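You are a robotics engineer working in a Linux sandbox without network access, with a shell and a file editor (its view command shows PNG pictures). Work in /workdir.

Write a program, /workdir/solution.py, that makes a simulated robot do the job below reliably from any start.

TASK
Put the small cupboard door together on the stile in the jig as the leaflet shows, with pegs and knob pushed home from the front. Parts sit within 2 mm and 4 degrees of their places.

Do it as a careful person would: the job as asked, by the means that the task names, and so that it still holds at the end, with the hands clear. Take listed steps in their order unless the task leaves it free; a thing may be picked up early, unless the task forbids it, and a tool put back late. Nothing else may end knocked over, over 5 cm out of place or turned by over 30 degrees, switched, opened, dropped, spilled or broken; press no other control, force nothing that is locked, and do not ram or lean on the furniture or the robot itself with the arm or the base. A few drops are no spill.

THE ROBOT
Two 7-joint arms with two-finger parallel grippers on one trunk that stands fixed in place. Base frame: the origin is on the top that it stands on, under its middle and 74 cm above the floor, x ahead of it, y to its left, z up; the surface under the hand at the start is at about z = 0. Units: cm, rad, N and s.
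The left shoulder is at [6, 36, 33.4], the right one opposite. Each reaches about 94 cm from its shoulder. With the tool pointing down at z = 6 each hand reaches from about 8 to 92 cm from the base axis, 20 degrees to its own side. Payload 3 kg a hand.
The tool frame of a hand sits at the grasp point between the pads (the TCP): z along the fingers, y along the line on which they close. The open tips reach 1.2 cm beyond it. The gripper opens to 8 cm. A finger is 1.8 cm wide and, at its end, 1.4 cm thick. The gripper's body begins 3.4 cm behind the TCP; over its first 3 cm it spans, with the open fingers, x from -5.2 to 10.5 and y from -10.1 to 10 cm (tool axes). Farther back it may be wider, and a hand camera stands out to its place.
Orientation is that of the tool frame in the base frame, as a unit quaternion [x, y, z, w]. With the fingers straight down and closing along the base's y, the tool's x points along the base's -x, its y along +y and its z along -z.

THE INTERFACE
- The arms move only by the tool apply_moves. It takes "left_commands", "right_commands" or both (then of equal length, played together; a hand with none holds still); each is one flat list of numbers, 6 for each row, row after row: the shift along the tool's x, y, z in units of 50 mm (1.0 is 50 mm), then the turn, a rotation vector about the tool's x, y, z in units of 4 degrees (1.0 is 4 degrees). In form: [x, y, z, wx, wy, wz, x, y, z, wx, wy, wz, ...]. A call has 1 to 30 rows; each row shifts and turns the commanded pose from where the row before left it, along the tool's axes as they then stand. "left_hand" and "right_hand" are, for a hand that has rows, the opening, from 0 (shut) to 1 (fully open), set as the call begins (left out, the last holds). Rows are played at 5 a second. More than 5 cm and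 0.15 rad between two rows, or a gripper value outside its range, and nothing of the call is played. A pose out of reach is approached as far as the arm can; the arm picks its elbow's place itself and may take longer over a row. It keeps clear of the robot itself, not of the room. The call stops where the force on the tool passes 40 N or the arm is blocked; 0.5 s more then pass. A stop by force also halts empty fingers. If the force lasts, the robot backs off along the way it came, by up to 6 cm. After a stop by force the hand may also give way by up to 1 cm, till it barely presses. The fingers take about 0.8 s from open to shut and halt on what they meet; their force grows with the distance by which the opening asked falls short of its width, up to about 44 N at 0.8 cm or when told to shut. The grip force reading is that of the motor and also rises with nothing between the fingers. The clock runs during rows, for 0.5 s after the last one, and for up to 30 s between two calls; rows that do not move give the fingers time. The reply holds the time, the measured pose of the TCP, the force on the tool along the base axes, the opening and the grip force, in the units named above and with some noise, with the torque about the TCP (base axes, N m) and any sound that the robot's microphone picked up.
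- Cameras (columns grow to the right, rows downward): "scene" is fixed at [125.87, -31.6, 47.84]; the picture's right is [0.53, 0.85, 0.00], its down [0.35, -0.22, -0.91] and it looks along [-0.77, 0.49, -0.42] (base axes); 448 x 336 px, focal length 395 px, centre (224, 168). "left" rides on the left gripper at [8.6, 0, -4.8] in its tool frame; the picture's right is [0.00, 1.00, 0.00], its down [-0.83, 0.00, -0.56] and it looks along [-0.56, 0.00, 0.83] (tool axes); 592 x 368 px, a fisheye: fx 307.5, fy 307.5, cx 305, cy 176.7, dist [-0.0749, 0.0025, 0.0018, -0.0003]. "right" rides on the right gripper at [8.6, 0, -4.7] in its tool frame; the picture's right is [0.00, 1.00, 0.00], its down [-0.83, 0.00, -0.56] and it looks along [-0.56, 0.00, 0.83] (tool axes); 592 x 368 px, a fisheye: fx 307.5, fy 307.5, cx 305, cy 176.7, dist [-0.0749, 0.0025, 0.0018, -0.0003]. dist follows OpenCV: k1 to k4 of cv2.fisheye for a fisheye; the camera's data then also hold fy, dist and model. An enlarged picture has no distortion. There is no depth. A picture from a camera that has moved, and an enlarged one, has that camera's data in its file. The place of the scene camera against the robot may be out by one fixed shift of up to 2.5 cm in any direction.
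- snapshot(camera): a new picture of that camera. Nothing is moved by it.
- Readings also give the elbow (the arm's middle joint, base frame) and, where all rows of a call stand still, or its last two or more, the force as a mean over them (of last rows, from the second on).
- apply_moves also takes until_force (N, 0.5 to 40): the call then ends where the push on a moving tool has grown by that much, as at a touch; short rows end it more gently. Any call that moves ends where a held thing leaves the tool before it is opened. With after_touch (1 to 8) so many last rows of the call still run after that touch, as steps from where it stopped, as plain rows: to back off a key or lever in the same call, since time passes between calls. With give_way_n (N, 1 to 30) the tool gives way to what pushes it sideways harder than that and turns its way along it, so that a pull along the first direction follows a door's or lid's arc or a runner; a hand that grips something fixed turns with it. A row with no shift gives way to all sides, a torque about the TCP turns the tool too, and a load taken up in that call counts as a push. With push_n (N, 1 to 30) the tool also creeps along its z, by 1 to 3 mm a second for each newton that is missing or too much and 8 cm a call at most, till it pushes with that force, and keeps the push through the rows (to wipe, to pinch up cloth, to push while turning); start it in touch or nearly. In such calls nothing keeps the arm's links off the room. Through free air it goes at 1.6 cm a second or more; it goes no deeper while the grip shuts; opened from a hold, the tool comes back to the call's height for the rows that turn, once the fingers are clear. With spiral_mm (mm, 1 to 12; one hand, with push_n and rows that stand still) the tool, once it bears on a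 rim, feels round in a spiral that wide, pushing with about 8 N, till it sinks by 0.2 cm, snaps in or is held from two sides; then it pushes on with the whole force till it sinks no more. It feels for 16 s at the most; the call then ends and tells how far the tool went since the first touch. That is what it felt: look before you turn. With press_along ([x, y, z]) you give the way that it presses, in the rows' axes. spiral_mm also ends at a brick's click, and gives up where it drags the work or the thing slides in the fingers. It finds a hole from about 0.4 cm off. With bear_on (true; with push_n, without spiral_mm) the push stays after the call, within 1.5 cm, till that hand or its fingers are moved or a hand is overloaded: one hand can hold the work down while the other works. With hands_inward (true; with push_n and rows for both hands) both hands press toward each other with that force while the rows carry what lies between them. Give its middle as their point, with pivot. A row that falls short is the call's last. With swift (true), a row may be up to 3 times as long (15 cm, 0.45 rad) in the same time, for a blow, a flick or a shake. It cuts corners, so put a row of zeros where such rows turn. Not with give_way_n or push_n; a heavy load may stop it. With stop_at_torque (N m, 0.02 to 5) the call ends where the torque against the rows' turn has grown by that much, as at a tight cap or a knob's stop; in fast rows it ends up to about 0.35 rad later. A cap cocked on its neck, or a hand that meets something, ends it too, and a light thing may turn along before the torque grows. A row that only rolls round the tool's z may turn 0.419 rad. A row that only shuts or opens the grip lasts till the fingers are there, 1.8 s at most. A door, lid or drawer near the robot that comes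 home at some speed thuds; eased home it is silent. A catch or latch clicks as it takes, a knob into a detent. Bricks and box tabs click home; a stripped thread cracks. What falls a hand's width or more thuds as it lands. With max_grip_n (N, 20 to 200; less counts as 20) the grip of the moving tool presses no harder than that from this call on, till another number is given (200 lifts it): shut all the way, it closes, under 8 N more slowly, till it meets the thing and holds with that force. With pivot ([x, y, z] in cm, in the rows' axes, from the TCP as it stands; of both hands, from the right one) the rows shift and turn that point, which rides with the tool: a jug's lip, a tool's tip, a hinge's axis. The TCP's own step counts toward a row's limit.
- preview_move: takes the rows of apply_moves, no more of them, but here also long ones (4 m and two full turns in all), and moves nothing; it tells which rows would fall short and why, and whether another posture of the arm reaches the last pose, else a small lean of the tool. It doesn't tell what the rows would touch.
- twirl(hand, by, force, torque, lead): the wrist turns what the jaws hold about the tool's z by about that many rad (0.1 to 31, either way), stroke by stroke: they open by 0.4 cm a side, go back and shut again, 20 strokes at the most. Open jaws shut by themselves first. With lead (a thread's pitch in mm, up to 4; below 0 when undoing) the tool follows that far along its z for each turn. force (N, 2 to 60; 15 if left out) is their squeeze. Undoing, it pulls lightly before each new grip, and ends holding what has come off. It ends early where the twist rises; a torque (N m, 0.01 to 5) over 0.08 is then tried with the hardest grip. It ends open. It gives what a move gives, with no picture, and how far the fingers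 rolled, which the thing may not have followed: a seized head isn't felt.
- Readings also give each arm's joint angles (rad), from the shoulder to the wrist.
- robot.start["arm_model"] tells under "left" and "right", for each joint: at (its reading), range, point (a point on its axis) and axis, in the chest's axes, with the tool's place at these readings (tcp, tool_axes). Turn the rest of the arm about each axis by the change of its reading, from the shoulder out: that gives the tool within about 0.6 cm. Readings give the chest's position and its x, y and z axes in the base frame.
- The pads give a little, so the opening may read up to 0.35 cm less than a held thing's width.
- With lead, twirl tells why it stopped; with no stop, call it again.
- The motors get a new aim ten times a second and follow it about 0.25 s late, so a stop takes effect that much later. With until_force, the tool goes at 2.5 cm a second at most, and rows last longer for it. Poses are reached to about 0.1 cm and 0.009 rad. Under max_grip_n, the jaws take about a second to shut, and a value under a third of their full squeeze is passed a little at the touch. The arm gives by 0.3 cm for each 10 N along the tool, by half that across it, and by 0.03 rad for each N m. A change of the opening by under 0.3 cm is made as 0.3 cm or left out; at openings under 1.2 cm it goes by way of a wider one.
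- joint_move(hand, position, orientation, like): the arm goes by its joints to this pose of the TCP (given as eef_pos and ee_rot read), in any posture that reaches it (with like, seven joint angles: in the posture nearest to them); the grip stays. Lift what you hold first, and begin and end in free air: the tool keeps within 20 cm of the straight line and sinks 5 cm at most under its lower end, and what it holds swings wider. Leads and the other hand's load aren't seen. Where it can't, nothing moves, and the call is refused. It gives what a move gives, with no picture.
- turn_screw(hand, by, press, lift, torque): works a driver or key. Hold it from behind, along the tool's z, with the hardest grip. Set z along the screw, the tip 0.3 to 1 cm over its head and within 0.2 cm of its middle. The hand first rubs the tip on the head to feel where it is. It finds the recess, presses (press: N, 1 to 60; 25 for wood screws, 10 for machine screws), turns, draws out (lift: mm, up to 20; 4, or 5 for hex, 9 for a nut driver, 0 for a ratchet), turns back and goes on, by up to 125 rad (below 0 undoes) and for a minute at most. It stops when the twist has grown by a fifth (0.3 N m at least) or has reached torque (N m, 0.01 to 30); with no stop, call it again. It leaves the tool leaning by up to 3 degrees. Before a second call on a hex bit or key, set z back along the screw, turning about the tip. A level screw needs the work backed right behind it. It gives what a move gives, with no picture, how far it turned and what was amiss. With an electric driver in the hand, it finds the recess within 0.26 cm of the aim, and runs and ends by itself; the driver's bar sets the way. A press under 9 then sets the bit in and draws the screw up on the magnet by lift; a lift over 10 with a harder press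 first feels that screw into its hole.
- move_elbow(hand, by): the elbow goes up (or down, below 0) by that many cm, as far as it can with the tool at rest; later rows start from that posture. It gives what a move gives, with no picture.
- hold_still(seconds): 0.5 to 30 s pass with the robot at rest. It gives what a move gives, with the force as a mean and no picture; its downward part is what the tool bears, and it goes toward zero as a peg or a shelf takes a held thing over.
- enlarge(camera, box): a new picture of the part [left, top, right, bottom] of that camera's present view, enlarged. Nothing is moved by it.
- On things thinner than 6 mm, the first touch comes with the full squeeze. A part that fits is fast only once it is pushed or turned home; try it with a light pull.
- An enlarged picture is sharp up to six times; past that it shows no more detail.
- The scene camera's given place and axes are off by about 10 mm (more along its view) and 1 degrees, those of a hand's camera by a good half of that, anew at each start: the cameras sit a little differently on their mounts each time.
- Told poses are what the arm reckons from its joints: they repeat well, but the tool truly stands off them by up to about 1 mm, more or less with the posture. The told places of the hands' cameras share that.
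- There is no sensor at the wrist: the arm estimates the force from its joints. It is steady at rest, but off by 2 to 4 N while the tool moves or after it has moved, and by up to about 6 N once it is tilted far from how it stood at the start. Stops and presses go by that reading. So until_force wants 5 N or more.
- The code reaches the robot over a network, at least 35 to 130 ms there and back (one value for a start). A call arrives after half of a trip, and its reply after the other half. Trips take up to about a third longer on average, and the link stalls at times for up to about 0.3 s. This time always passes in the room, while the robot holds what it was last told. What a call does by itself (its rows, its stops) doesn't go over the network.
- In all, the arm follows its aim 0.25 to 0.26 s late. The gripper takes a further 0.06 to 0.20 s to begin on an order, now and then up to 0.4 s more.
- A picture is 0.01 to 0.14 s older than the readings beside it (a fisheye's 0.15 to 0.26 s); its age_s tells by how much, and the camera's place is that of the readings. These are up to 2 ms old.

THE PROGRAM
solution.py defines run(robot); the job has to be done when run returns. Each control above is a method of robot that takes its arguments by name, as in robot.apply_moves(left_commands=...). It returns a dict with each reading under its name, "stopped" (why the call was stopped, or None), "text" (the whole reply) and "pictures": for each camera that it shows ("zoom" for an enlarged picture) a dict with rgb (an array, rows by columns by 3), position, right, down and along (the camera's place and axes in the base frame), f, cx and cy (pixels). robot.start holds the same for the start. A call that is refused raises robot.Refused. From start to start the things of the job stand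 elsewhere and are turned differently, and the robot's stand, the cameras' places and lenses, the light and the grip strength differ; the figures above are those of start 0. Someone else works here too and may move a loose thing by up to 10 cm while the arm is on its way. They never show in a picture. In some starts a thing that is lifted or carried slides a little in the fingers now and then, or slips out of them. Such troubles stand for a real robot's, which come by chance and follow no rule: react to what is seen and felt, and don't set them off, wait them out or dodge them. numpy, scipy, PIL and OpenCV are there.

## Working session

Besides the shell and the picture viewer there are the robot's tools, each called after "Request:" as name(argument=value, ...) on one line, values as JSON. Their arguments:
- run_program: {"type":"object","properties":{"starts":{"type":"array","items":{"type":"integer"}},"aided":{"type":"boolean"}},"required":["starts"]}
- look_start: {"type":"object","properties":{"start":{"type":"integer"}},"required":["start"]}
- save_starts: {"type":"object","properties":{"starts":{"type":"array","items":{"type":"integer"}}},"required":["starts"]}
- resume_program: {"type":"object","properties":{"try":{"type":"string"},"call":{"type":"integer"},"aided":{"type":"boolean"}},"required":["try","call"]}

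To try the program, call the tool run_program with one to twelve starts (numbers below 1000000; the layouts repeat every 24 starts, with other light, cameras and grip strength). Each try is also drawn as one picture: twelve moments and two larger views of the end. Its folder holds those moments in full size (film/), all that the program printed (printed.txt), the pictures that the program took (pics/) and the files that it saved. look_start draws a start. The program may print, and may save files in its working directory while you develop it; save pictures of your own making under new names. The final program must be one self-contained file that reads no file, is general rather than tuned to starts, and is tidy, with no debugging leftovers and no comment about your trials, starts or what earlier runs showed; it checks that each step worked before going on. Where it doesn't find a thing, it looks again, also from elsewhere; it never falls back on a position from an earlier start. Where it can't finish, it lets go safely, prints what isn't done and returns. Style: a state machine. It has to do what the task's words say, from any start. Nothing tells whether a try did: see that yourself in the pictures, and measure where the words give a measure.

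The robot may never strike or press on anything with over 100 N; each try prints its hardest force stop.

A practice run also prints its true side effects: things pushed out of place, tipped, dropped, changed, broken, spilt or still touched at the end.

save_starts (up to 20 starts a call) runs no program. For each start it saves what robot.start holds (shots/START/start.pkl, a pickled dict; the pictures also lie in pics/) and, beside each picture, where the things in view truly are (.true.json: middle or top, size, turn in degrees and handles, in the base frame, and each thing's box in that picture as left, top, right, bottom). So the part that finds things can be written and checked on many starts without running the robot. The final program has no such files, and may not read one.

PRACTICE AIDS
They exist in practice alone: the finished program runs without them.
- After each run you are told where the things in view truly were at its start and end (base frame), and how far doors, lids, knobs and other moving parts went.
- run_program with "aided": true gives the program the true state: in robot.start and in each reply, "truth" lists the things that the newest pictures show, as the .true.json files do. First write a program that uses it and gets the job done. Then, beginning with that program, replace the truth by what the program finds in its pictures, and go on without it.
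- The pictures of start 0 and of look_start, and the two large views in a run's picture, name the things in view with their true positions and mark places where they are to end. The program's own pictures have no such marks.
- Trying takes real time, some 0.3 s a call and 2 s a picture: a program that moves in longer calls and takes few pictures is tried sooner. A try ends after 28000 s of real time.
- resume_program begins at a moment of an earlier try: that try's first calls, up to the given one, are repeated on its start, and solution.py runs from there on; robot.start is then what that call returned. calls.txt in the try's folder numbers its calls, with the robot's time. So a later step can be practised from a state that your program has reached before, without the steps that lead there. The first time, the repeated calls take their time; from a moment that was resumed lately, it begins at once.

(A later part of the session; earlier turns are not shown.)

```bash
cd /workdir; cat src/d_*.py src/e_*.py
```

```text
# ----------------------------------------------------------------------------
# Pictures and the fitting of shapes to their edges
# ----------------------------------------------------------------------------
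class Lens:
    """How a camera truly sits against its told pose, how far that may be, and the board's warmth in it."""

    def __init__(self, slack):
        self.fix, self.slack, self.blue = np.eye(4), np.array(slack), -0.24


class View:
    """One picture as that of a pinhole camera."""

    def __init__(self, picture, lens, robot_boxes=None):
        rgb = np.asarray(picture["rgb"])
        self.f, self.centre = float(picture["f"]), np.array([picture["cx"], picture["cy"]]) - 0.5
        self.valid = np.ones(rgb.shape[:2], bool)
        if picture.get("model") == "fisheye":
            old = np.array([[self.f, 0, self.centre[0]], [0, picture["fy"], self.centre[1]], [0, 0, 1]])
            self.f, self.centre = 0.8 * self.f, np.array([400.0, 260.0])
            new = np.array([[self.f, 0, self.centre[0]], [0, self.f, self.centre[1]], [0, 0, 1]])
            maps = cv2.fisheye.initUndistortRectifyMap(old, np.array(picture["dist"], float), np.eye(3),
                                                       new, (800, 520), cv2.CV_32FC1)
            self.valid = cv2.remap(np.ones(rgb.shape[:2], np.float32), *maps, cv2.INTER_LINEAR) > 0.99
            rgb = cv2.remap(rgb, *maps, cv2.INTER_LINEAR)
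        self.rgb, self.lens = rgb, lens
        self.robot_boxes = Boxes() if robot_boxes is None else robot_boxes
        axes = np.column_stack([picture["right"], picture["down"], picture["along"]])
        self.told = pose(Rotation.from_matrix(axes).as_matrix(), picture["position"])
        self.sway = np.eye(4)
        soft = cv2.GaussianBlur(rgb.astype(np.float32), (0, 0), 0.7)
        logs = np.log(soft + 12)
        self.warmth = logs[..., 0] - logs[..., 2]
        self.redness = logs[..., 0] - logs[..., 1]
        self.light = soft.mean(axis=2)
        self.layers = np.dstack([np.sqrt(self.light + 8) / 7, self.warmth, self.redness])

    @property
    def pose(self):
        return self.told @ self.lens.fix @ self.sway

    @property
    def eye(self):
        return self.pose[:3, 3]

    def project(self, points):
        """Pixels of the points, and which of them are in the picture."""
        p = carry(inv(self.pose), points)
        pixels = self.centre + self.f * p[..., :2] / np.maximum(p[..., 2:], 0.5)
        rows, columns = self.valid.shape
        inside = ((p[..., 2] > 0.5) & (pixels[..., 0] > 1) & (pixels[..., 1] > 1)
                  & (pixels[..., 0] < columns - 2) & (pixels[..., 1] < rows - 2))
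        return pixels, inside & self.pick(self.valid, pixels)

    @staticmethod
    def pick(image, pixels):
        column = np.clip(pixels[..., 0] + 0.5, 0, image.shape[1] - 1).astype(int)
        row = np.clip(pixels[..., 1] + 0.5, 0, image.shape[0] - 1).astype(int)
        return image[row, column]

    def covered(self, boxes):
        """The pixels that the boxes cover."""
        mask = np.zeros(self.valid.shape, np.uint8)
        for m, half in zip(inv(self.pose) @ boxes.poses, boxes.halves):
            p = carry(m, CORNERS * half)
            ahead, behind = p[p[:, 2] > 1], p[p[:, 2] <= 1]
            if len(ahead):
                cuts = [a + (b - a) * (a[2] - 1) / (a[2] - b[2]) for a in ahead for b in behind]
                p = np.vstack([ahead] + cuts)
                pixels = np.clip(self.centre + self.f * p[:, :2] / p[:, 2:], -3e4, 3e4)
                cv2.fillConvexPoly(mask, cv2.convexHull(pixels.round().astype(np.int32)), 1)
        return mask > 0

    def blue(self, board, around):
        """The warmth of the board's blue in this picture."""
        points = carry(board.pose, grid(np.arange(-33, 34, 1.5), np.arange(-15, 16, 1.5), [DECK + 0.05]))
        pixels, seen = self.project(points)
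        seen[seen] = ~(boxes_of(around) + self.robot_boxes).hide(self.eye, points[seen])
        if seen.sum() > 30:
            self.lens.blue = float(np.percentile(self.pick(self.warmth, pixels[seen]), 45))
        return self.lens.blue

    def outline(self, body, screens, count=400, by_colour=False):
        """Points on the body's visible edges (in its frame) and the edges' normals in the picture.

        by_colour takes only the outline against the ground, with the normals toward the warmer side.
        """
        edges = body.shape.edges
        sight = unit(carry(inv(body.pose), self.eye) - edges[:, :2].mean(axis=1))
        one, two = (sight * edges[:, 2]).sum(axis=1), (sight * edges[:, 3]).sum(axis=1)
        thin = np.minimum(np.abs(one), np.abs(two)) < 0.06
        rim = one * two < 0
        keep = np.where(body.shape.smooth, rim, (np.maximum(one, two) > 0.06) & (rim | ~thin))
        if by_colour:
            keep &= edges[:, 4].any(axis=1) & (rim | (one == two))
        edges = edges[keep]
        ends = carry(inv(self.pose) @ body.pose, edges[:, :2])
        lengths = norm(edges[:, 1] - edges[:, 0], axis=1)
        seen = norm(np.cross(ends[:, 1] - ends[:, 0], unit(ends.mean(axis=1))), axis=1)
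        marks = np.concatenate([[0], np.cumsum(seen)])
        if marks[-1] < 1e-6:
            return np.zeros((0, 3)), np.zeros((0, 2))
        step = max(marks[-1] / (4 * count), 3 * norm(ends, axis=2).min() / self.f)
        places = np.arange(step / 2, marks[-1], step)
        which = np.searchsorted(marks, places) - 1
        share = (places - marks[which]) / seen[which]
        way = edges[which, 1] - edges[which, 0]
        points = edges[which, 0] + share[:, None] * way
        world = carry(body.pose, points)
        pixels, good = self.project(world)
        ahead, _ = self.project(carry(body.pose, points + 0.02 * way / lengths[which, None]))
        good[good] = ~(screens.grown(-0.03) + self.robot_boxes).hide(self.eye, world[good])
        chosen = np.nonzero(good)[0]
        if len(chosen) > count:
            chosen = chosen[np.linspace(0, len(chosen) - 1, count).astype(int)]
        normals = unit(ahead - pixels)[:, ::-1] * [1, -1]
        if by_colour:
            aside, _ = self.project(carry(body.pose, points + 0.02 * edges[which, 4]))
            normals *= np.sign(((aside - pixels) * normals).sum(axis=1))[:, None]
        return points[chosen], normals[chosen]

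    def edges_near(self, pixels, normals, reach, by_colour=False):
        """Offsets and strengths of the clearest edges that cross each normal."""
        stride = max(1.0, reach / 14)
        offsets = np.arange(-math.ceil(reach / stride) - 2, math.ceil(reach / stride) + 3) * stride
        layers = self.layers if stride < 1.5 else cv2.GaussianBlur(self.layers, (0, 0), 0.5 * stride)
        tangents = normals[:, ::-1] * [-1, 1]
        strips = []
        for aside in (-2 * stride, 0, 2 * stride):
            grid = (pixels + aside * tangents)[:, None] + offsets[:, None] * normals[:, None]
            strip = cv2.remap(layers, grid.astype(np.float32), None, cv2.INTER_LINEAR,
                              borderMode=cv2.BORDER_REPLICATE)
            strips.append(strip[:, 2:] - strip[:, :-2])
        if by_colour:
            slope = 0.6 * np.min([strip[..., 1] for strip in strips], axis=0)
        else:
            slope = norm(sum(strips), axis=2) / 3 - 0.5 * norm(strips[0] - strips[2], axis=2)
        before, here, after = slope[:, :-2], slope[:, 1:-1], slope[:, 2:]
        peaks = np.where((here >= before) & (here > after), here, 0)
        best = np.argsort(-peaks, axis=1)[:, :4]
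        before, here, after, strength = (np.take_along_axis(a, best, 1) for a in (before, here, after, peaks))
        fine = 0.5 * (after - before) / np.maximum(2 * here - before - after, 1e-6)
        return offsets[2:-2][best] + stride * np.clip(fine, -0.5, 0.5), strength


FAINT = 0.035


def fit(views, slack, around=(), rough=(), reach=(0.3, 0.15, 0.08), lenses=(), sway=None, count=300):
    """Move the bodies, and the cameras if named, till their edges meet those in the views.

    slack maps each body to how far it may go: six numbers in its own frame, a pair of a frame
    and such numbers, or None for one that only goes along with its base. rough and reach list
    how far, in cm, each round looks: first for steps in colour, then for any edge.
    Returns for each body the share of its visible edge points that lie on an edge, and their number.
    """
    bodies = list(slack)
    free = [b for b in bodies if slack[b] is not None]
    things = free + list(lenses) + (list(views) if sway is not None else [])
    fields = ["place" if t in free else "fix" if t in lenses else "sway" for t in things]
    column = {thing: 6 * k for k, thing in enumerate(things)}
    state, origin, pivot, widths = np.zeros(6 * len(things)), {}, {}, []
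    for thing, field in zip(things, fields):
        given = slack[thing] if field == "place" else thing.slack if field == "fix" else sway
        pivot[thing] = inv(thing.pose) @ given[0] if len(given) == 2 else np.eye(4)
        origin[thing] = thing.place if field == "place" else np.eye(4)
        widths.append(np.maximum(given[1] if len(given) == 2 else given, 1e-5))
        if field != "place":
            state[column[thing]:column[thing] + 6] = untwist(getattr(thing, field))
    stiffness = 1 / np.concatenate(widths + [np.zeros(0)]) ** 2

    tally = {}
    for span, by_colour in [(r, True) for r in rough] + [(r, False) for r in reach]:
        screens = boxes_of(bodies + [b for b in around if b not in slack])
        groups = []
        for view, body in itertools.product(views, bodies):
            points, normals = view.outline(body, screens, count, by_colour)
            if len(points) >= 4:
                world = carry(body.pose, points)
                pixels, _ = view.project(world)
                width = max(3.0, span * view.f / np.median(norm(world - view.eye, axis=1)))
                offsets, strength = view.edges_near(pixels, normals, width, by_colour)
                aims = (pixels * normals).sum(axis=1)[:, None] + offsets
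                groups.append((view, body, points, normals, aims, strength, width))
        for share in (0.7, 0.5, 0.3, 0.2) if things else (0.2,):
            square, pull = np.diag(stiffness), -stiffness * state
            tally = {body: np.zeros(2) for body in bodies}
            for view, body, points, normals, aims, strength, width in groups:
                p = carry(inv(view.pose) @ body.pose, points)
                pixels = view.centre + view.f * p[:, :2] / p[:, 2:]
                misses = aims - (pixels * normals).sum(axis=1)[:, None]
                scale = max(0.9, share * width)
                belief = np.clip(strength / 0.12, 0, 1) * (strength > FAINT) / (1 + (misses / scale) ** 2) ** 2
                miss = np.take_along_axis(misses, belief.argmax(axis=1)[:, None], 1)[:, 0]
                weight = belief.max(axis=1) / max(1.0, 0.5 * scale) ** 2 * min(1.0, 120 / len(points))
                near = max(1.3, 0.03 * view.f / np.median(p[:, 2]))
                tally[body] += ((np.abs(misses) < near) & (strength > FAINT)).any(axis=1).sum(), len(points)
                grad = np.column_stack([normals, -(normals * p[:, :2]).sum(axis=1) / p[:, 2]]) * view.f / p[:, 2:]
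                blocks = [(column[c], -np.hstack([grad, np.cross(p, grad)])) for c in (view.lens, view) if c in column]
                for mover in body.lineage():
                    if mover in column:
                        into = inv(mover.pose @ pivot[mover]) @ view.pose
                        turned = grad @ into[:3, :3].T
                        blocks.append((column[mover], np.hstack([turned, np.cross(carry(into, p), turned)])))
                for i, a in blocks:
                    pull[i:i + 6] += a.T @ (weight * miss)
                    for j, b in blocks:
                        square[i:i + 6, j:j + 6] += a.T @ (weight[:, None] * b)
            state += np.linalg.solve(square, pull)
            for thing, field in zip(things, fields):
                step = twist(state[column[thing]:column[thing] + 6])
                setattr(thing, field, origin[thing] @ pivot[thing] @ step @ inv(pivot[thing]))
    return {body: (float(hits / max(total, 1)), int(total)) for body, (hits, total) in tally.items()}


# ----------------------------------------------------------------------------
# The arms: clearance, paths, moves and pictures
# ----------------------------------------------------------------------------
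class Trouble(Exception):
    """A step did not work."""


class Arm(Body):
    """One arm. As a body it is its tool frame, on which a held part rides."""

    def __init__(self, name, model, chest):
        super().__init__(name, None, np.eye(4))
        self.name, self.chain = name, Chain(model, chest)
        self.lens = Lens([0.6, 0.6, 1.0, 0.012, 0.012, 0.012])
        self.q, self.gap, self.force, self.load = self.chain.at, 8.0, np.zeros(3), None
        shoulder, _, upper, elbow, wrist, _, flange = self.chain.points
        bend, side, back = self.chain.axes[3], self.chain.axes[5], -self.chain.tool[:3, 2]
        fore = self.chain.axes[4] * np.sign(self.chain.axes[4] @ (wrist - elbow))
        balls = [(1, shoulder + s * (upper - shoulder), 6.3) for s in (0.45, 0.7, 0.95)]
        balls += [(2, elbow + s * bend, 5.8) for s in (-6, 0, 6)]
        balls += [(4, wrist - s * fore + t * side, r) for s, t, r in
                  ((35, 0, 5.8), (29, 0, 5.8), (23, 0, 5.6), (18, 5, 4.6), (12, 8, 4), (6, 9, 4), (0, 8, 5.2))]
        balls += [(5, wrist + s * side, 5.2) for s in (-1, 3)]
        balls += [(5, flange + s * back, 4.8) for s in (7.5, 11, 14.5)]
        self.ball_links, self.ball_points, self.ball_radii = (np.array(c) for c in zip(*balls))
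        self.column = Boxes.span(both(8, shoulder[0]), both(8, shoulder[1]), (0, shoulder[2] + 6))
        self.column += Boxes.span((shoulder[0] - 16, shoulder[0] + 9), both(10, shoulder[1]), (0, 14))

    def balls(self, links):
        m = links[:, self.ball_links]
        return np.einsum("nkab,kb->nka", m[..., :3, :3], self.ball_points) + m[..., :3, 3]

    def limbs(self, q=None, swell=0.9):
        """Boxes round the links."""
        links = self.chain.links(self.q if q is None else q)
        poses = links[0, self.ball_links].copy()
        poses[:, :3, 3] = self.balls(links)[0]
        return Boxes(poses, swell * self.ball_radii[:, None] * np.ones(3))

    @property
    def boxes(self):
        return (HAND + fingers(self.gap)).at(self.pose) + self.limbs()


class Rig:
    """The robot, and the bodies that it has to keep clear of."""

    def __init__(self, robot):
        self.robot, self.rng = robot, np.random.default_rng(1)
        start = robot.start
        chest = pose(np.array(start["chest axes"]).T, start["chest position"])
        self.arms = self.left, self.right = [Arm(n, start["arm_model"][n], chest) for n in ("left", "right")]
        self.scene_lens = Lens([1.5, 1.5, 2.5, 0.02, 0.02, 0.02])
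        self.scene = start["pictures"]["scene"]
        self.room = (Boxes.span((-40, 140), both(120), (-20, 0)) + Boxes.span((-20, 8), both(8), (0, 110))
                     + self.left.column + self.right.column)
        self.bodies = []
        self.read(start)

    def other(self, arm):
        return self.right if arm is self.left else self.left

    def read(self, reply):
        for arm in self.arms:
            if arm.name + "_eef_pos" in reply:
                arm.pose = pose(Rotation.from_quat(reply[arm.name + "_ee_rot"]).as_matrix(),
                                reply[arm.name + "_eef_pos"])
                arm.q = np.array(reply[arm.name + "_joint angles"])
                arm.gap = reply[arm.name + "_finger_gap"]
                arm.force = np.array(reply[arm.name + "_wrist_force"])
        return reply

    # -- clearance -----------------------------------------------------------
    def obstacles(self, arm, ignore=(), alone=False):
        bodies = [b for b in self.bodies if b not in ignore and arm not in b.lineage()]
        return self.room + boxes_of(bodies) + (Boxes() if alone else self.other(arm).boxes.grown(1.0))

    def shell(self, arm, gap=None):
        """The hand with what it holds, in the tool frame."""
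        boxes = HAND + fingers(arm.gap if gap is None else gap)
        return boxes + arm.load.shape.boxes.at(arm.load.place) if arm.load else boxes

    def clearance(self, arm, q, shell, obstacles):
        """How far hand and links stay from the obstacles in each posture; links count as 1.5 cm thicker."""
        links = arm.chain.links(q)
        tools, balls = links[:, 6] @ arm.chain.tool, arm.balls(links)
        gaps = obstacles.distances(balls[:, 2:].reshape(-1, 3)).min(axis=0).reshape(len(links), -1)
        gaps = (gaps - arm.ball_radii[2:]).min(axis=1) - 1.5
        own = np.einsum("nba,nkb->nka", tools[:, :3, :3], balls[:, :11] - tools[:, None, :3, 3])
        own = (shell + HAND).distances(own.reshape(-1, 3)).min(axis=0).reshape(len(links), -1) - arm.ball_radii[:11]
        return np.minimum(np.minimum(gaps, own.min(axis=1) - 0.5), shell.gaps(tools, obstacles))

    def postures(self, arm, goals, tries=8):
        """Postures for each goal, (goals, tries, 7), and how awkward each is (inf where it falls short)."""
        goals = np.reshape(goals, (-1, 4, 4))
        chain = arm.chain
        seeds = np.tile(chain.at, (len(goals), tries, 1))
        way = goals[:, :3, 3] - 15 * goals[:, :3, 2] - chain.points[0]
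        seeds[..., 0] = chain.axes[0, 2] * np.arctan2(way[:, 1], way[:, 0])[:, None]
        seeds[..., 1:6] = 0.5, 0, 1.8, 0, 1.2
        seeds[..., 6] = np.resize([0.8, -2.4, -0.8], tries)
        seeds[:, 4:, :6] += self.rng.normal(size=seeds[:, 4:, :6].shape) * [0.3, 0.2, 0.4, 0.2, 1.0, 0.4]
        seeds[:, 3] = arm.q
        q, ok = chain.solve(np.repeat(goals, tries, axis=0), seeds, 36, 0.08)
        cost = (4 * np.maximum(0.45 - chain.room(q), 0) + 0.8 * np.abs(q[:, 2]) + 0.2 * np.abs(q[:, 4])
                + 3 * np.maximum(0.85 - q[:, 3], 0) + 2 * np.maximum(0.35 - q[:, 5], 0))
        ok &= (chain.room(q) > 0.12) & (q[:, 3] > 0.6)
        return q.reshape(len(goals), tries, 7), np.where(ok, cost, np.inf).reshape(len(goals), tries)

    def reachable(self, arm, goals, shell, obstacles, margin, tries=8):
        """For each goal the best posture that is clear, and its awkwardness."""
        q, cost = self.postures(arm, goals, tries)
        ok = np.isfinite(cost)
        if ok.any():
            cost[ok] = np.where(self.clearance(arm, q[ok], shell, obstacles) > margin, cost[ok], np.inf)
        best = (cost + 0.1 * norm(q - arm.q, axis=2)).argmin(axis=1)
        rows = np.arange(len(q))
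        return q[rows, best], cost[rows, best]

    # -- moves ---------------------------------------------------------------
    def leg_is_clear(self, arm, a, b, shell, obstacles, margins):
        share = np.linspace(0, 1, 4 + int(np.abs(b - a) @ [30, 30, 20, 20, 10, 10, 5]))
        q = a + share[:, None] * (b - a)
        path = arm.chain.forward(q)[:, :3, 3]
        way = unit(path[-1] - path[0])
        along = np.clip((path - path[0]) @ way, 0, norm(path[-1] - path[0]))
        if (norm(path - path[0] - along[:, None] * way, axis=1).max() > 17
                or path[:, 2].min() < min(path[0, 2], path[-1, 2]) - 4):
            return False
        need = np.minimum(2.0, np.minimum(margins[0] + 0.15 * norm(path - path[0], axis=1),
                                          margins[1] + 0.15 * norm(path - path[-1], axis=1)))
        return all((self.clearance(arm, q[part], shell, obstacles) > need[part]).all()
                   for part in (slice(2, None, 5), slice(None)))

    def route(self, arm, goal, barred):
        """Postures that lead to the goal posture in clear joint moves."""
        shell, obstacles = self.shell(arm), self.obstacles(arm)
        nodes = np.array([arm.q, goal])
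        for count in (0, 20, 60):
            if count:
                ends = arm.chain.forward(nodes[:2])
                shares = np.concatenate([[0, 0, 1, 1, 0.5, 0.5], self.rng.uniform(0, 1, count)])
                seeds = arm.q + shares[:, None] * (goal - arm.q)
                aims = arm.chain.forward(seeds)
                aims[:, :3, 3] = ends[0, :3, 3] + shares[:, None] * (ends[1, :3, 3] - ends[0, :3, 3])
                aims[:6, 2, 3] += 6, 16, 6, 16, 8, 20
                aims[6:, :3, 3] += self.rng.normal(size=(count, 3)) * [7, 7, 0]
                aims[6:, 2, 3] = self.rng.uniform(22, 48, count)
                extra = arm.chain.solve(aims, seeds, 12)[0]
                extra = extra[(self.clearance(arm, extra, shell, obstacles) > 1.5) & (arm.chain.room(extra) > 0.1)]
                nodes = np.vstack([nodes, extra])
            margins = np.minimum(2.0, self.clearance(arm, nodes, shell, obstacles) - 0.25)
            costs = norm(nodes[:, None] - nodes[None], axis=2) + 1.0
            for a, b in barred:
                costs[np.ix_(norm(nodes - a, axis=1) < 0.1, norm(nodes - b, axis=1) < 0.1)] = np.inf
            clear = set()
            for _ in range(60):
                _, before = dijkstra(costs, indices=0, return_predecessors=True)
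                if before[1] < 0:
                    break
                path = [1]
                while path[0]:
                    path.insert(0, before[path[0]])
                for a, b in zip(path, path[1:]):
                    if (a, b) not in clear and not self.leg_is_clear(arm, nodes[a], nodes[b], shell, obstacles,
                                                                     margins[[a, b]]):
                        costs[a, b] = np.inf
                        break
                    clear.add((a, b))
                else:
                    return nodes[path[1:]]
        raise Trouble(f"no clear way for the {arm.name} arm")

    def travel(self, arm, goal):
        """Go through free air to the goal posture."""
        barred = []
        for _ in range(5):
            for q in self.route(arm, goal, barred):
                aim = arm.chain.forward(q)[0]
                try:
                    reply = self.read(self.robot.joint_move(
                        hand=arm.name, position=aim[:3, 3].tolist(), like=q.tolist(),
                        orientation=Rotation.from_matrix(aim[:3, :3]).as_quat().tolist()))
                except self.robot.Refused:
                    barred.append((arm.q, q))
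                    break
                if reply["stopped"] or apart(arm.pose, aim)[0] > 1:
                    raise Trouble(f"the {arm.name} arm was stopped on its way: {reply['stopped']}")
            else:
                self.read(self.robot.hold_still(seconds=0.7))
                return
        raise Trouble(f"the {arm.name} arm refuses every way")

    def go(self, arm, goal, margin=0.5):
        q, cost = self.reachable(arm, goal, self.shell(arm), self.obstacles(arm), margin, 24)
        if not np.isfinite(cost[0]):
            raise Trouble(f"out of the {arm.name} arm's reach")
        self.travel(arm, q[0])

    def play(self, arm, rows, **options):
        """Play rows of shifts (cm) and turns (rad); the reply is that of the last call made."""
        rows = np.reshape(rows, (-1, 6)) / ([5.0] * 3 + [4 * DEG] * 3)
        for first in range(0, len(rows), 30):
            options[arm.name + "_commands"] = rows[first:first + 30].ravel().tolist()
            reply = self.read(self.robot.apply_moves(**options))
            if reply["stopped"]:
                break
        return reply

    @staticmethod
    def rows(start, goal, step):
        far, angle = apart(start, goal)
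        count = max(1, math.ceil(far / step), math.ceil(angle / min(0.1, 0.08 * step)))
        marks = [between(start, goal, k / count) for k in range(count + 1)]
        return [untwist(inv(a) @ b) for a, b in zip(marks, marks[1:])]

    def glide(self, arm, goal, step=1.5, **options):
        """Move the tool on a straight line, by so many cm a row. Tells whether nothing stopped it."""
        return not self.play(arm, self.rows(arm.pose, goal, step), **options)["stopped"]

    def settle(self, arm, goal, step=1.5, within=0.025):
        """Glide through free air, then take up what is left of the error."""
        for _ in range(4):
            if not self.glide(arm, goal, step):
                raise Trouble(f"the {arm.name} hand met something")
            far, angle = apart(arm.pose, goal)
            if far < within and angle < within / 6:
                break
        if far > 0.4 or angle > 0.04:
            raise Trouble(f"the {arm.name} hand falls short")

    def jaws(self, arm, gap, **options):
        self.play(arm, np.zeros((1, 6)), **{arm.name + "_hand": float(np.clip(gap / 8, 0, 1))}, **options)

    # -- pictures ------------------------------------------------------------
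    def view_of(self, picture, arm):
        own = Boxes() if arm is None else (HAND.only([0]) + fingers(arm.gap)).at(arm.pose)
        others = boxes_of([a for a in self.arms if a is not arm])
        return View(picture, arm.lens if arm else self.scene_lens, own.grown(0.12) + others)

    def picture(self, arm, points):
        """An enlarged picture of the points by the arm's camera, or by the scene camera for None."""
        name = arm.name if arm else "scene"
        data = self.robot.start["pictures"][name]
        camera = arm.pose @ CAMERA_MOUNT @ arm.lens.fix if arm else View(data, self.scene_lens).pose
        p = carry(inv(camera), points)
        corners = np.clip(p[:, :2] / np.maximum(p[:, 2:], 0.5), -0.95, 0.95)
        corners = grid(*np.transpose([corners.min(axis=0), corners.max(axis=0)]))
        if arm:
            angle = np.arctan(norm(corners, axis=1))[:, None]
            corners = unit(corners) * angle * (1 + data["dist"][0] * angle ** 2)
        size = np.array(data["rgb"].shape[1::-1])
        pixels = corners * data["f"] + [data["cx"], data["cy"]]
        low, high = np.clip(pixels.min(axis=0), 0, size), np.clip(pixels.max(axis=0), 0, size)
        half = np.clip((high - low) / 2, size / 12, 190)
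        middle = np.clip((low + high) / 2, np.minimum(half, size / 2), np.maximum(size - half, size / 2))
        box = np.concatenate([np.maximum(middle - half, 0), np.minimum(middle + half, size)])
        return self.view_of(self.robot.enlarge(camera=name, box=box.round().astype(int).tolist())["pictures"]["zoom"], arm)

    def viewpoint(self, arm, target, eyes, penalties=None, unlike=()):
        """A clear posture from which the arm's camera, at one of the eyes, looks at the target.

        Cameras that are turned as in the views named by unlike count as worse.
        """
        goals, costs = [], []
        for k, eye in enumerate(eyes):
            aim = frame(target - eye, np.cross(target - eye, [0.6, 0.8, 0.01]), eye)
            for roll in np.arange(10) * math.pi / 5:
                camera = aim @ turn(Z, roll) @ turn(X, -0.08)
                goals.append(camera @ inv(CAMERA_MOUNT))
                costs.append((0 if penalties is None else penalties[k])
                             + sum(max(0, camera[:3, 1] @ v.told[:3, 1]) ** 2 for v in unlike))
        goals, costs = np.array(goals), np.array(costs, float)
        shell, obstacles = self.shell(arm), self.obstacles(arm)
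        keep = (goals[:, 2, 2] < 0.2) & (shell.gaps(goals, obstacles) > 2)
        if not keep.any():
            return None, np.inf
        q, cost = self.reachable(arm, goals[keep], shell, obstacles, 1.5, 5)
        cost += costs[keep] + 0.3 * norm(q - arm.q, axis=1)
        return q[cost.argmin()], cost.min()

    def park(self, arm):
        """Draw the arm back, high on its own side."""
        goal = frame(-Z, Y, arm.chain.points[0] * [1, 1.35, 0] + [33, 0, 46])
        if apart(arm.pose, goal)[0] > 3:
            self.go(arm, goal)
```

```bash
cd /workdir; cat src/f_*.py src/g_*.py
```

```text
# ----------------------------------------------------------------------------
# Finding things
# ----------------------------------------------------------------------------
def on_table(places):
    """Poses from rows of x, y and turn."""
    places = np.atleast_2d(places)
    m = np.tile(np.eye(4), (len(places), 1, 1))
    m[:, 0, 0] = m[:, 1, 1] = np.cos(places[:, 2])
    m[:, 1, 0], m[:, 0, 1] = np.sin(places[:, 2]), -np.sin(places[:, 2])
    m[:, :2, 3] = places[:, :2]
    return m


def likeness(views, images, poses, points, pattern):
    """How well the images, read at the points of each pose, follow the pattern (-1 to 1)."""
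    score = np.zeros(len(poses))
    for first in range(0, len(poses), 2000):
        part = poses[first:first + 2000]
        world = points @ part[:, :3, :3].transpose(0, 2, 1) + part[:, None, :3, 3]
        total, weight = 0, 0.35 * len(points)
        for view, image in zip(views, images):
            pixels, seen = view.project(world)
            values = view.pick(image, pixels)
            count = np.maximum(seen.sum(axis=1), 1)
            a = (values - ((values * seen).sum(axis=1) / count)[:, None]) * seen
            b = (pattern - ((pattern * seen).sum(axis=1) / count)[:, None]) * seen
            total += count * (a * b).sum(axis=1) / np.sqrt(
                ((a * a).sum(axis=1) + 0.002 * count) * ((b * b).sum(axis=1) + 0.05 * count))
            weight += count
        score[first:first + 2000] = total / weight
    return score


def climb(score, places, spread, rng, rounds=7, width=20):
    """The best place near the most promising ones, and its score."""
    values = score(places)
    for k in range(rounds):
        best = np.argsort(-values)[:max(3, width - 4 * k)]
        trials = np.repeat(places[best], 30, axis=0)
        trials += rng.normal(size=trials.shape) * spread * 0.7 ** k
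        places, values = np.vstack([places[best], trials]), np.concatenate([values[best], score(trials)])
    return places[values.argmax()], values.max()


def edge_maps(view, reach):
    """For four directions, how near each pixel is to an edge across that direction (0 to 1)."""
    right, down = (cv2.Sobel(view.layers, cv2.CV_32F, k, 1 - k, scale=0.25) for k in (1, 0))
    maps = []
    for angle in np.arange(4) * math.pi / 4:
        across = norm(math.cos(angle) * right + math.sin(angle) * down, axis=2)
        aslant = norm(math.cos(angle) * down - math.sin(angle) * right, axis=2)
        edge = (across > FAINT + 0.015) & (across > 1.3 * aslant)
        maps.append(np.exp(-cv2.distanceTransform((~edge).astype(np.uint8), cv2.DIST_L2, 3) / reach))
    return np.array(maps)


def seek(views, body, pivot, spread, slack, around, rng):
    """Search round the body's pose, so far in the pivot's frame, and fit it where its edges match best.

    Returns the share of its edge points that lie on an edge.
    """
    start, screens, probes = body.pose, boxes_of(set(around) | {body}), []
    for view in views:
        points, normals = view.outline(body, screens, 80)
        if len(points) > 10:
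            directions = np.round(np.arctan2(normals[:, 1], normals[:, 0]) / (math.pi / 4)).astype(int) % 4
            probes.append((view, points, directions, edge_maps(view, 0.15 * view.f / norm(body.middle - view.eye))))

    def score(steps):
        poses, total = pivot @ twist(steps) @ inv(pivot) @ start, np.zeros(len(steps))
        for view, points, directions, maps in probes:
            pixels, seen = view.project(points @ poses[:, :3, :3].transpose(0, 2, 1) + poses[:, None, :3, 3])
            column, row = (np.where(seen[..., None], pixels, 0) + 0.5).astype(int).transpose(2, 0, 1)
            total += np.where(seen, maps[directions, row, column], 0.35).mean(axis=1)
        return total

    trials = []
    for wide in (0, 0.4, 1, 1):
        step = np.zeros(6)
        if wide:
            step, _ = climb(score, wide * rng.uniform(-1, 1, (2500, 6)) * spread, 0.1 * np.array(spread), rng, 5)
        body.pose = pivot @ twist(step) @ inv(pivot) @ start
        share, count = fit(views, {body: (pivot, slack)}, around, reach=(0.3, 0.15, 0.08), count=150)[body]
        trials.append((share * min(1, count / 40), body.pose))
        if trials[-1][0] > 0.82:
            break
    share, body.pose = max(trials, key=lambda trial: trial[0])
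    log("seek", body.kind, [round(t[0], 2) for t in trials], untwist(inv(pivot) @ body.pose @ inv(start) @ pivot))  # DBG
    return share


def find_board(views, rng, near=None):
    """The board's pose from its colours: blue within its rim, wood in the jig, cherry in the racks."""
    blue = np.vstack([grid(np.arange(-33, 34, 6), (-15, -5, 0, 10, 15), [DECK]),
                      grid((-33, 33), np.arange(-12, 13, 4), [DECK])])
    table = np.vstack([grid(np.arange(-33, 34, 4), (-19.5, 19.5), [DECK]),
                       grid((-37.5, 37.5), np.arange(-16, 17, 3), [DECK])])
    wood = np.vstack([grid(np.arange(-11, 12, 2), [5], [7.2]), grid(np.arange(-11, 12, 3), [-11], [3.4])])
    cherry = grid((23, 25, 27), (4, 11.5), (6, 9))
    points = np.vstack([blue, table, wood, cherry])
    pattern = np.repeat([-1.0, 0.2, 1.0, 2.0], [len(blue), len(table), len(wood), len(cherry)])
    images = [cv2.GaussianBlur(np.clip(v.warmth, -0.45, 0.3), (0, 0), v.f / 200) for v in views]
    if near is None:
        places = grid(np.arange(20, 85, 3.5), np.arange(-45, 46, 3.5), np.arange(0, 360, 7.5) * DEG)
    else:
        places = grid(np.arange(-12, 13, 2), np.arange(-12, 13, 2), np.arange(-12, 13, 3) * DEG)
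        places += near[0, 3], near[1, 3], math.atan2(near[1, 0], near[0, 0])
    place, score = climb(lambda p: likeness(views, images, on_table(p), points, pattern),
                         places, np.array([1.5, 1.5, 0.05]), rng)
    return on_table(place)[0], score


def find_leaflet(views, board, rng):
    """The leaflet behind the board: a white sheet against all that is round it."""
    rings = [np.vstack([grid(np.arange(-20, 21, 2), (-out, 29.7 + out), [0]),
                        grid((-21 - out, 21 + out), np.arange(1, 29, 2), [0])]) for out in (-1.2, -0.4, 0.4, 1.2)]
    points = carry(LEAFLET_SLOPE, np.vstack(rings))
    pattern = np.repeat([1.0, -1.0], len(points) // 2)
    images = [cv2.GaussianBlur(np.log(v.light + 12) + np.minimum(v.warmth, 0.08), (0, 0), v.f / 200) for v in views]
    places = grid(np.arange(-24, 25, 2), np.arange(14, 42, 1.5), np.arange(-30, 31, 4) * DEG)
    place, score = climb(lambda p: likeness(views, images, board.pose @ on_table(p), points, pattern),
                         places, np.array([1.0, 1.0, 0.03]), rng)
    return board.pose @ on_table(place)[0], score


class Hull:
    """Where in space all pictures show wood that belongs to no known body.

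    The floor is as warm as wood, so only wood seen against the board, the table round it or,
    for less, the leaflet counts as proof.
    """

    def __init__(self, views, board, known):
        self.views, self.board, self.maps = views, board, []
        self.solids = boxes_of(known) + Boxes.span(both(99), both(99), (-9, 0)).at(board.pose)
        raised = boxes_of([b for b in known if b.kind != "leaflet"])
        raised = raised.only(raised.halves[:, 0] < 30).grown(0.05)
        ground = Boxes.span((-56, 48), (-21, 36), (-0.1, 0)).at(board.pose)
        for view in views:
            shown = view.valid & ~view.covered(raised + view.robot_boxes)
            paper = view.covered(boxes_of([b for b in known if b.kind == "leaflet"]))
            pale = view.blue(board, known) + 0.26
            if (paper & shown).sum() > 2000:
                pale = np.where(paper, np.clip(np.percentile(view.warmth[paper & shown], 35), pale, pale + 0.08), pale)
            wood = np.clip((view.warmth - pale) / 0.1, 0, 1)
            doubt = np.log(0.2 + 0.8 * cv2.dilate(wood, np.ones((2, 2))))
            proof = np.where(paper, 0.3, view.covered(ground))
            self.maps.append((np.dstack([doubt, proof, np.ones_like(proof)]) * shown[..., None]).astype(np.float32))

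    def at(self, points, enough=2):
        """How sure the pictures are of wood at each point (0 to 1), if so many proofs are enough."""
        total = 0
        for view, image in zip(self.views, self.maps):
            pixels, seen = view.project(points)
            total = total + seen[..., None] * view.pick(image, pixels)
        return np.exp(total[..., 0]) * np.minimum(total[..., 1] / enough, 1) * np.clip((total[..., 2] - 1) / 2, 0, 1)

    def filling(self, poses, inner, outer=None):
        """How well a shape with these inner and outer points fills the hull at each pose."""
        spots = inner @ poses[:, :3, :3].transpose(0, 2, 1) + poses[:, None, :3, 3]
        if outer is None:
            return self.at(spots).mean(axis=1)
        flat = spots.reshape(-1, 3)
        near = self.solids.only(self.solids.distances(flat[::97]).min(axis=1) < 2)
        free = (near.distances(flat).min(axis=0, initial=1) > -0.05).reshape(spots.shape[:2])
        return (self.at(spots) * free).mean(axis=1) - 0.6 * self.filling(poses, outer)

    def lumps(self, near, within, step):
        """The connected parts of the hull within so far from a point, as lists of points, the surest first."""
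        middle = carry(inv(self.board.pose), near)
        cells = [np.arange(max(m - within, low), min(m + within, high), step)
                 for m, low, high in zip(middle, (-52, -22), (46, 36))]
        points = carry(self.board.pose, np.stack(np.meshgrid(*cells, np.arange(0.5, 16, step)), axis=-1))
        inside = self.at(points) > 0.4
        inside[inside] = self.solids.distances(points[inside]).min(axis=0) > 0.25
        labels, count = ndimage.label(inside, np.ones((3, 3, 3)))
        return sorted((points[labels == k + 1] for k in range(count)),
                      key=lambda lump: -np.sort(self.at(lump, len(self.views)))[-50:].sum())

    def guesses(self, shape, lump, rng):
        """The likeliest poses of the shape in a lump."""
        inner, outer = shape.probes(0.2, 60), shape.probes(-0.6, 40)
        seeds = rng.permutation(lump)[:200]
        poses = np.tile(TURNS, (len(seeds), 1, 1))
        poses[:, :3, 3] = np.repeat(seeds, len(TURNS), axis=0)
        poses = poses[np.argsort(-self.filling(poses, 0.8 * inner[:3]))[:5000]]
        poses = poses[np.argsort(-self.filling(poses, inner[:20]))[:800]]
        scores, found = self.filling(poses, inner, outer), []
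        for _ in range(4):
            start = poses[scores.argmax()]
            scores[(norm(poses[:, :3, 3] - start[:3, 3], axis=1) < 0.3 * norm(inner[0]))
                   & (np.abs(np.einsum("nab,ab->nb", poses[:, :3, :3], start[:3, :3])).min(axis=1) > 0.8)] = -1
            best, score = climb(lambda p: self.filling(start @ twist(p), inner, outer), np.zeros((1, 6)),
                                np.array([0.4, 0.4, 0.4, 0.1, 0.1, 0.1]), rng, 6, 4)
            if score > 0.35:
                found.append(start @ twist(best))
        return found


TURNS = np.array([turn(Z, a) @ m for a in np.arange(0, 360, 12) * DEG for m in (np.eye(4), turn(X, 90 * DEG), turn(Y, 90 * DEG))]
                 + [pose(m) for m in Rotation.random(200, 1).as_matrix()])


def levelled(m):
    """The pose tipped so that its most upright axis is plumb."""
    axis = m[:3, np.abs(m[2, :3]).argmax()]
    tip = Rotation.align_vectors([np.sign(axis[2]) * Z], [axis])[0].as_matrix()
    return pose(tip @ m[:3, :3], m[:3, 3])


def find_parts(kind, shape, wanted, views, board, known, rng, near=None, within=60):
    """Up to so many bodies of a shape, lying anyhow, that the known bodies do not account for."""
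    extent = np.ptp(shape.edges[:, 0], axis=0)
    step = min(1.0, 0.2 * extent.max())
    found, hopeless = [], []
    while len(found) < wanted:
        hull = Hull(views, board, known + found)
        lumps = [lump for lump in hull.lumps(board.middle if near is None else near, within, step)
                 if len(lump) * step ** 3 > 0.12 * extent.prod() and not any(np.array_equal(lump, h) for h in hopeless)]
        for lump in lumps[:4]:
            trials = []
            for m in hull.guesses(shape, lump, rng):
                for start in (m, levelled(m), levelled(m) @ turn(np.eye(3)[extent.argmax()], 90 * DEG)):
                    body = Body(kind, shape, start)
                    share, count = fit(views, {body: [0.6, 0.6, 0.6, 0.15, 0.15, 0.15]}, known + found,
                                       reach=(0.7, 0.35, 0.15), count=60)[body]
                    trials.append((share * min(1, count / 120), body))
                if max(t[0] for t in trials) > 0.72:
                    break
            share, body = max(trials, key=lambda t: t[0], default=(0, None))
            if share > 0.58:
                found.append(body)
                break
            hopeless.append(lump)
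        else:
            break
    return found


# ----------------------------------------------------------------------------
# Ways to hold each kind of part, and the choice among them
# ----------------------------------------------------------------------------
TIP = 1.2      # how far the fingertips reach beyond the tool's origin


class Grips:
    """Tool poses in a part's frame that close on one width, each with a cost.

    Grips that are not sure, being shallow or skewed, only serve to lay a part down elsewhere.
    """

    def __init__(self, shape, width, rows, sure=True):
        held = np.array([row[0] @ flip for row in rows for flip in (np.eye(4), turn(Z, math.pi))])
        costs = np.repeat([row[1] for row in rows], 2)
        keep = HAND.gaps(held, shape.boxes) > 0.25
        self.width, self.sure, self.tools, self.costs = width, sure, held[keep], costs[keep]


def pinch(closing, angle, at):
    """The tool at a point, closing along one axis and turned about it from pointing down."""
    return shift(*at) @ turn(closing, angle) @ frame(-Z, closing, (0, 0, 0))


def rail_grips():
    wide, flat, skewed, tenon = [], [], [], []
    for angle in np.arange(0, 360, 15) * DEG:
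        side = np.sign(round(math.sin(angle), 3))
        for z, back in itertools.product((-3.8, -2, 0, 2, 3.8), (0, 0.45, 0.7) if side else (0,)):
            cost = 0.5 * back + 0.03 * z * z
            wide.append((pinch(X, angle, (0, -side * back, z)), cost))
            flat.append((pinch(Y, angle, (side * 1.4 * back, 0, z)), cost))
    for side, roll in itertools.product((-1, 1), np.array([-24, -16, -11, -6, 0, 6, 11, 16, 24]) * DEG):
        for rows, closing, up, top, half, spots, bites in (
                (skewed, X, Y, 1.0, 1.6, (-3.8, -2, 0, 2, 3.8), (0.5, 0.75, 1.1)),
                (skewed, Y, X, 1.6, 1.0, (-3.8, -2, 0, 2, 3.8), (0.6, 1.1)),
                (tenon, X, Y, 0.4, 1.0, (-6.0, 6.0), (0.5, 0.75))):
            for z, bite in itertools.product(spots, bites):
                height = top - bite + TIP * math.cos(roll) - half * math.sin(abs(roll))
                taken = turn(Z, roll) @ frame(-side * up, closing, (0, 0, 0))
                rows.append((moved(taken, side * height * up + z * Z), 0.03 * z * z + 4 * abs(roll) + 2 / bite, 2 * half))
    return [Grips(RAIL, 3.2, wide), Grips(RAIL, 2.0, flat)] + [
        Grips(RAIL, width, [row[:2] for row in skewed + tenon if row[2] == width], sure=False) for width in (2.0, 3.2)]


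def panel_grips():
    return [Grips(PANEL, 1.3, [(turn(Y, half) @ pinch(Y, angle, (0, 0, 3.3)), abs(angle))
                               for half in (0, math.pi) for angle in np.array([-15, 0, 15]) * DEG])]


def stile_grips():
    return [Grips(KNOB_STILE, 2.0, [(pinch(Y, math.pi + angle, (x, 0, -0.4)), abs(angle) + 0.2 * abs(x))
                                    for x in (-3, 0, 3) for angle in np.array([-30, -15, 0, 15, 30]) * DEG])]


def pin_grips(shape, width, middle):
    """The fingers' foremost corner stays just behind the shoulder, level with the axis."""
    costed = []
    for roll, tilt in itertools.product(np.arange(0, 360, 15) * DEG, np.array([30, 35, 40, 50, 60]) * DEG):
        ahead, under = 0.9 * math.cos(tilt) + 1.2 * math.sin(tilt), 1.2 * math.cos(tilt) - 0.9 * math.sin(tilt)
        costed.append((turn(Y, roll) @ pinch(X, tilt, (0, middle - ahead, under - 0.15)), 0.0))
    return [Grips(shape, width, costed)]


class Part(Body):
    """A loose part of the door."""

    KINDS = {"rail": (RAIL, rail_grips()), "panel": (PANEL, panel_grips()), "stile": (KNOB_STILE, stile_grips()),
             "peg": (PEG, pin_grips(PEG, 1.3, 0.0)), "knob": (KNOB, pin_grips(KNOB, 2.2, -0.5))}

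    def __init__(self, kind, place, base=None):
        shape, self.grips = self.KINDS[kind]
        super().__init__(kind, shape, place, base)
        self.fitted = False
        self.grooves = np.zeros(2)     # evidence of a groove on a rail's -x and +x side


BACK = 7.0     # how far behind a grip the hand starts and ends
LIFT = 6.0     # how far a part is lifted, and how far before its place it arrives
Hold = collections.namedtuple("Hold", "cost width gap tool")
Plan = collections.namedtuple("Plan", "cost arm hold target q_pick q_place")


def room_along(shell, tools, obstacles, *paths):
    """The least clearance of the shell at the poses and on straight paths from them."""
    room = shell.gaps(tools, obstacles)
    for path, share in itertools.product(paths, (0.2, 0.5, 1.0)):
        live = room > -0.4
        poses = tools[live].copy()
        poses[:, :3, 3] += share * np.broadcast_to(path, (len(tools), 3))[live]
        room[live] = np.minimum(room[live], shell.gaps(poses, obstacles))
    return room


def postures_along(rig, arm, tools, paths, obstacles):
    """For each tool pose, the posture at the end of its first path and how awkward it is (inf if out of reach)."""
    q, cost = rig.reachable(arm, tools, Boxes(), obstacles, 0.0, 6)
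    cost += 0.05 * norm(q - arm.q, axis=1)
    for path in paths[::-1]:
        goals = tools.copy()
        goals[:, :3, 3] += path
        outer, ok = arm.chain.solve(goals, q, 12)
        ok &= (arm.chain.room(outer) > 0.12) & (outer[:, 3] > 0.55)
        cost[~(ok & (rig.clearance(arm, outer, Boxes(), obstacles) > 0))] = np.inf
    return outer, cost


def holds_for(part, obstacles, sure):
    """The ways to take the part where it lies."""
    holds = []
    if room_along(part.shape.boxes, moved(part.pose, 0.5 * Z)[None], obstacles, LIFT * Z)[0] < -0.3:
        return holds
    for grips in part.grips:
        left = np.full(len(grips.costs), grips.sure or not sure)
        for spare, extra in ((2.2, 0), (1.4, 0.3), (0.8, 0.8)):
            gap = min(8.0, grips.width + spare)
            picks = part.pose @ grips.tools[left]
            room = room_along(HAND.grown(0.25) + fingers(gap), picks, obstacles, -BACK * picks[:, :3, 2], LIFT * Z)
            room[fingers(gap).gaps(grips.tools[left], part.shape.boxes) < 0.15] = 0
            for k, free in zip(np.nonzero(left)[0], room):
                if free > 0.12:
                    cost = grips.costs[k] + extra + 1.5 * max(0.4 - free, 0)
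                    holds.append(Hold(cost, grips.width, gap, grips.tools[k]))
                    left[k] = False
    return holds


def choose(rig, part, targets, way, liking=None, sure=True):
    """The best plan that takes the part to one of the target poses, arriving along the way; or None.

    liking gives a further cost from the tool poses and the targets.
    """
    obstacles = rig.room + boxes_of([b for b in rig.bodies if b is not part])
    holds = holds_for(part, obstacles, sure)
    if not holds:
        return None
    h, t = grid(range(len(holds)), range(len(targets))).astype(int).T
    targets = np.asarray(targets)
    picks = (part.pose @ np.array([hold.tool for hold in holds]))[h]
    places = targets[t] @ np.array([hold.tool for hold in holds])[h]
    widths, costs = np.array([(hold.width, hold.cost) for hold in holds])[h].T
    costs += liking(places, targets[t]) if liking else 0
    for width in set(widths):
        live = (widths == width) & (places[:, 2, 2] < 0.3) & np.isfinite(costs)
        room = room_along(HAND.grown(0.25) + fingers(width + 0.9), places[live], obstacles,
                          -BACK * places[live, :3, 2], -LIFT * way)
        costs[live] += np.where(room > 0.05, 1.5 * np.maximum(0.4 - room, 0), np.inf)
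    order = [k for k in np.argsort(costs) if np.isfinite(costs[k]) and places[k, 2, 2] < 0.3]
    best = None
    for first in range(0, min(len(order), 600), 50):
        batch = order[first:first + 50]
        if best and costs[batch[0]] + 0.8 > best.cost:
            break
        for arm in rig.arms:
            q_pick, one = postures_along(rig, arm, picks[batch], [-BACK * picks[batch, :3, 2], LIFT * Z], obstacles)
            q_place, two = postures_along(rig, arm, places[batch], [-LIFT * way, -BACK * places[batch, :3, 2]], obstacles)
            total = costs[batch] + one + two + 0.1 * norm(q_pick - q_place, axis=1)
            k = total.argmin()
            if total[k] < (best.cost if best else np.inf):
                best = Plan(total[k], arm, holds[h[batch[k]]], targets[t[batch[k]]], q_pick[k], q_place[k])
    return best


def free_spots(rig, board, rail):
    """Poses of a rail lying flat on the board with room for a leaning hand, the roomiest and nearest first."""
    obstacles = rig.room + boxes_of([b for b in rig.bodies if b is not rail])
    obstacles = obstacles.only(obstacles.poses[:, 2, 3] + obstacles.halves[:, 2] > DECK + 0.5)
    places = grid(np.arange(-33, 22, 1.5), np.arange(-14, 15, 2), np.arange(0, 180, 15) * DEG)
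    spots = board.pose @ on_table(places) @ shift(z=DECK + 1) @ turn(X, 90 * DEG)
    spots = spots[RAIL.boxes.gaps(spots, obstacles) > 1.2]
    ends = np.stack([carry(inv(board.pose), (spots @ shift(z=z))[:, :3, 3]) for z in (-3, 3)])
    spots = spots[(np.abs(ends[..., :2]) < [34, 15.5]).all(axis=(0, 2))]
    room = np.zeros(len(spots))
    for grip in (pinch(X, -60 * DEG, (0, 0.7, 0)), pinch(X, -120 * DEG, (0, 0.7, 0)) @ turn(Z, math.pi)):
        room += np.clip((HAND + fingers(5.4)).gaps(spots @ grip, obstacles), -0.2, 1.0)
    order = np.argsort(0.02 * norm(spots[:, :3, 3] - rail.middle, axis=1) - room)
    chosen = []
    for spot in spots[order[room[order] > 0.3]]:
        if len(chosen) < 8 and all(norm(spot[:3, 3] - c[:3, 3]) > 5 or abs(spot[:3, 2] @ c[:3, 2]) < 0.8 for c in chosen):
            chosen.append(spot)
    return chosen


Slide = collections.namedtuple("Slide", "cost arm tool target q")
PRESS_GAP = 3.6


def choose_slide(rig, board, rail):
    """A plan to press on a lying rail with both fingertips and slide it to where it can be taken; or None."""
    obstacles = rig.room + boxes_of([b for b in rig.bodies if b is not rail])
    start, level = rail.pose, np.abs(rail.pose[2, :2]).argmax()
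    if abs(start[2, level]) < 0.98:
        return None
    half, up = (1.6, 1.0)[level], np.sign(start[2, level]) * np.eye(3)[level]
    walls = obstacles.only(obstacles.poses[:, 2, 3] + obstacles.halves[:, 2] > start[2, 3] - half + 0.5)
    moves = grid(np.arange(-30, 31, 2), np.arange(-8, 9), np.arange(-60, 61, 15) * DEG)
    moves[:, :2] = moves[:, :2] @ board.pose[:2, :2].T

    def along(moves, share):
        return shift(*rail.middle) @ on_table(share * moves) @ shift(*-rail.middle) @ start

    def borne(poses):
        spots = np.abs(carry(inv(board.pose), [(poses @ shift(z=z))[:, :3, 3] for z in (-2.5, 2.5)])[..., :2])
        return (np.minimum([35, 17] - spots, 1.5).min(axis=(0, 2)) if start[2, 3] - half > DECK / 2
                else np.minimum([50, 34] - spots, 1.5).min(axis=(0, 2)))

    shares = np.linspace(1, 0.1, 10)
    free, firm = RAIL.boxes.gaps(start[None], walls)[0], borne(start[None])[0]
    for share in shares:
        poses = along(moves, share)
        moves = moves[(RAIL.boxes.gaps(poses, walls) > min(0.6, free - 0.1 + 0.7 * share))
                      & (borne(poses) > min(1.0, firm - 0.1))]
    grips = [frame(-up, side * np.eye(3)[1 - level], 0.45 * up + z * Z) for side in (-1, 1) for z in (-3.5, 0, 3.5)]
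    room = np.sum([np.clip((HAND + fingers(5.4)).gaps(along(moves, 1) @ g, obstacles), 0, 0.6) for g in grips], axis=0)
    costs = 0.1 * norm(moves[:, :2], axis=1) + 2 * np.abs(moves[:, 2]) - room
    order = [k for k in np.argsort(costs) if room[k] > 0.9][:80]
    moves, costs, plans = moves[order], costs[order], []
    for side, lean, arm in itertools.product((-1, 1), (0, -0.25, 0.25, -0.5, 0.5), rig.arms):
        tool = frame(-up, side * Z, half * up) @ turn(Y, lean) @ shift(-0.9 * np.sign(lean), 0, -TIP)
        shell = HAND + fingers(PRESS_GAP)
        if not len(moves) or room_along(shell, (start @ tool)[None], obstacles, -BACK * (start @ tool)[:3, 2])[0] < 0.5:
            continue
        q, cost = postures_along(rig, arm, (start @ tool)[None], [-BACK * (start @ tool)[:3, 2]], obstacles)
        total, now = costs + cost[0] + 2 * abs(lean), np.repeat(q, len(moves), axis=0)
        for share in shares[::-1]:
            live = np.isfinite(total)
            if live.any():
                now[live], ok = arm.chain.solve(along(moves[live], share) @ tool, now[live], 10)
                ok &= (arm.chain.room(now[live]) > 0.12) & (rig.clearance(arm, now[live], shell, obstacles) > 0.5)
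                total[live] += np.where(ok, 0, np.inf)
        k = total.argmin()
        if np.isfinite(total[k]):
            plans.append(Slide(total[k], arm, tool, along(moves[k:k + 1], 1)[0], q[0]))
    return min(plans, key=lambda plan: plan.cost, default=None)
```

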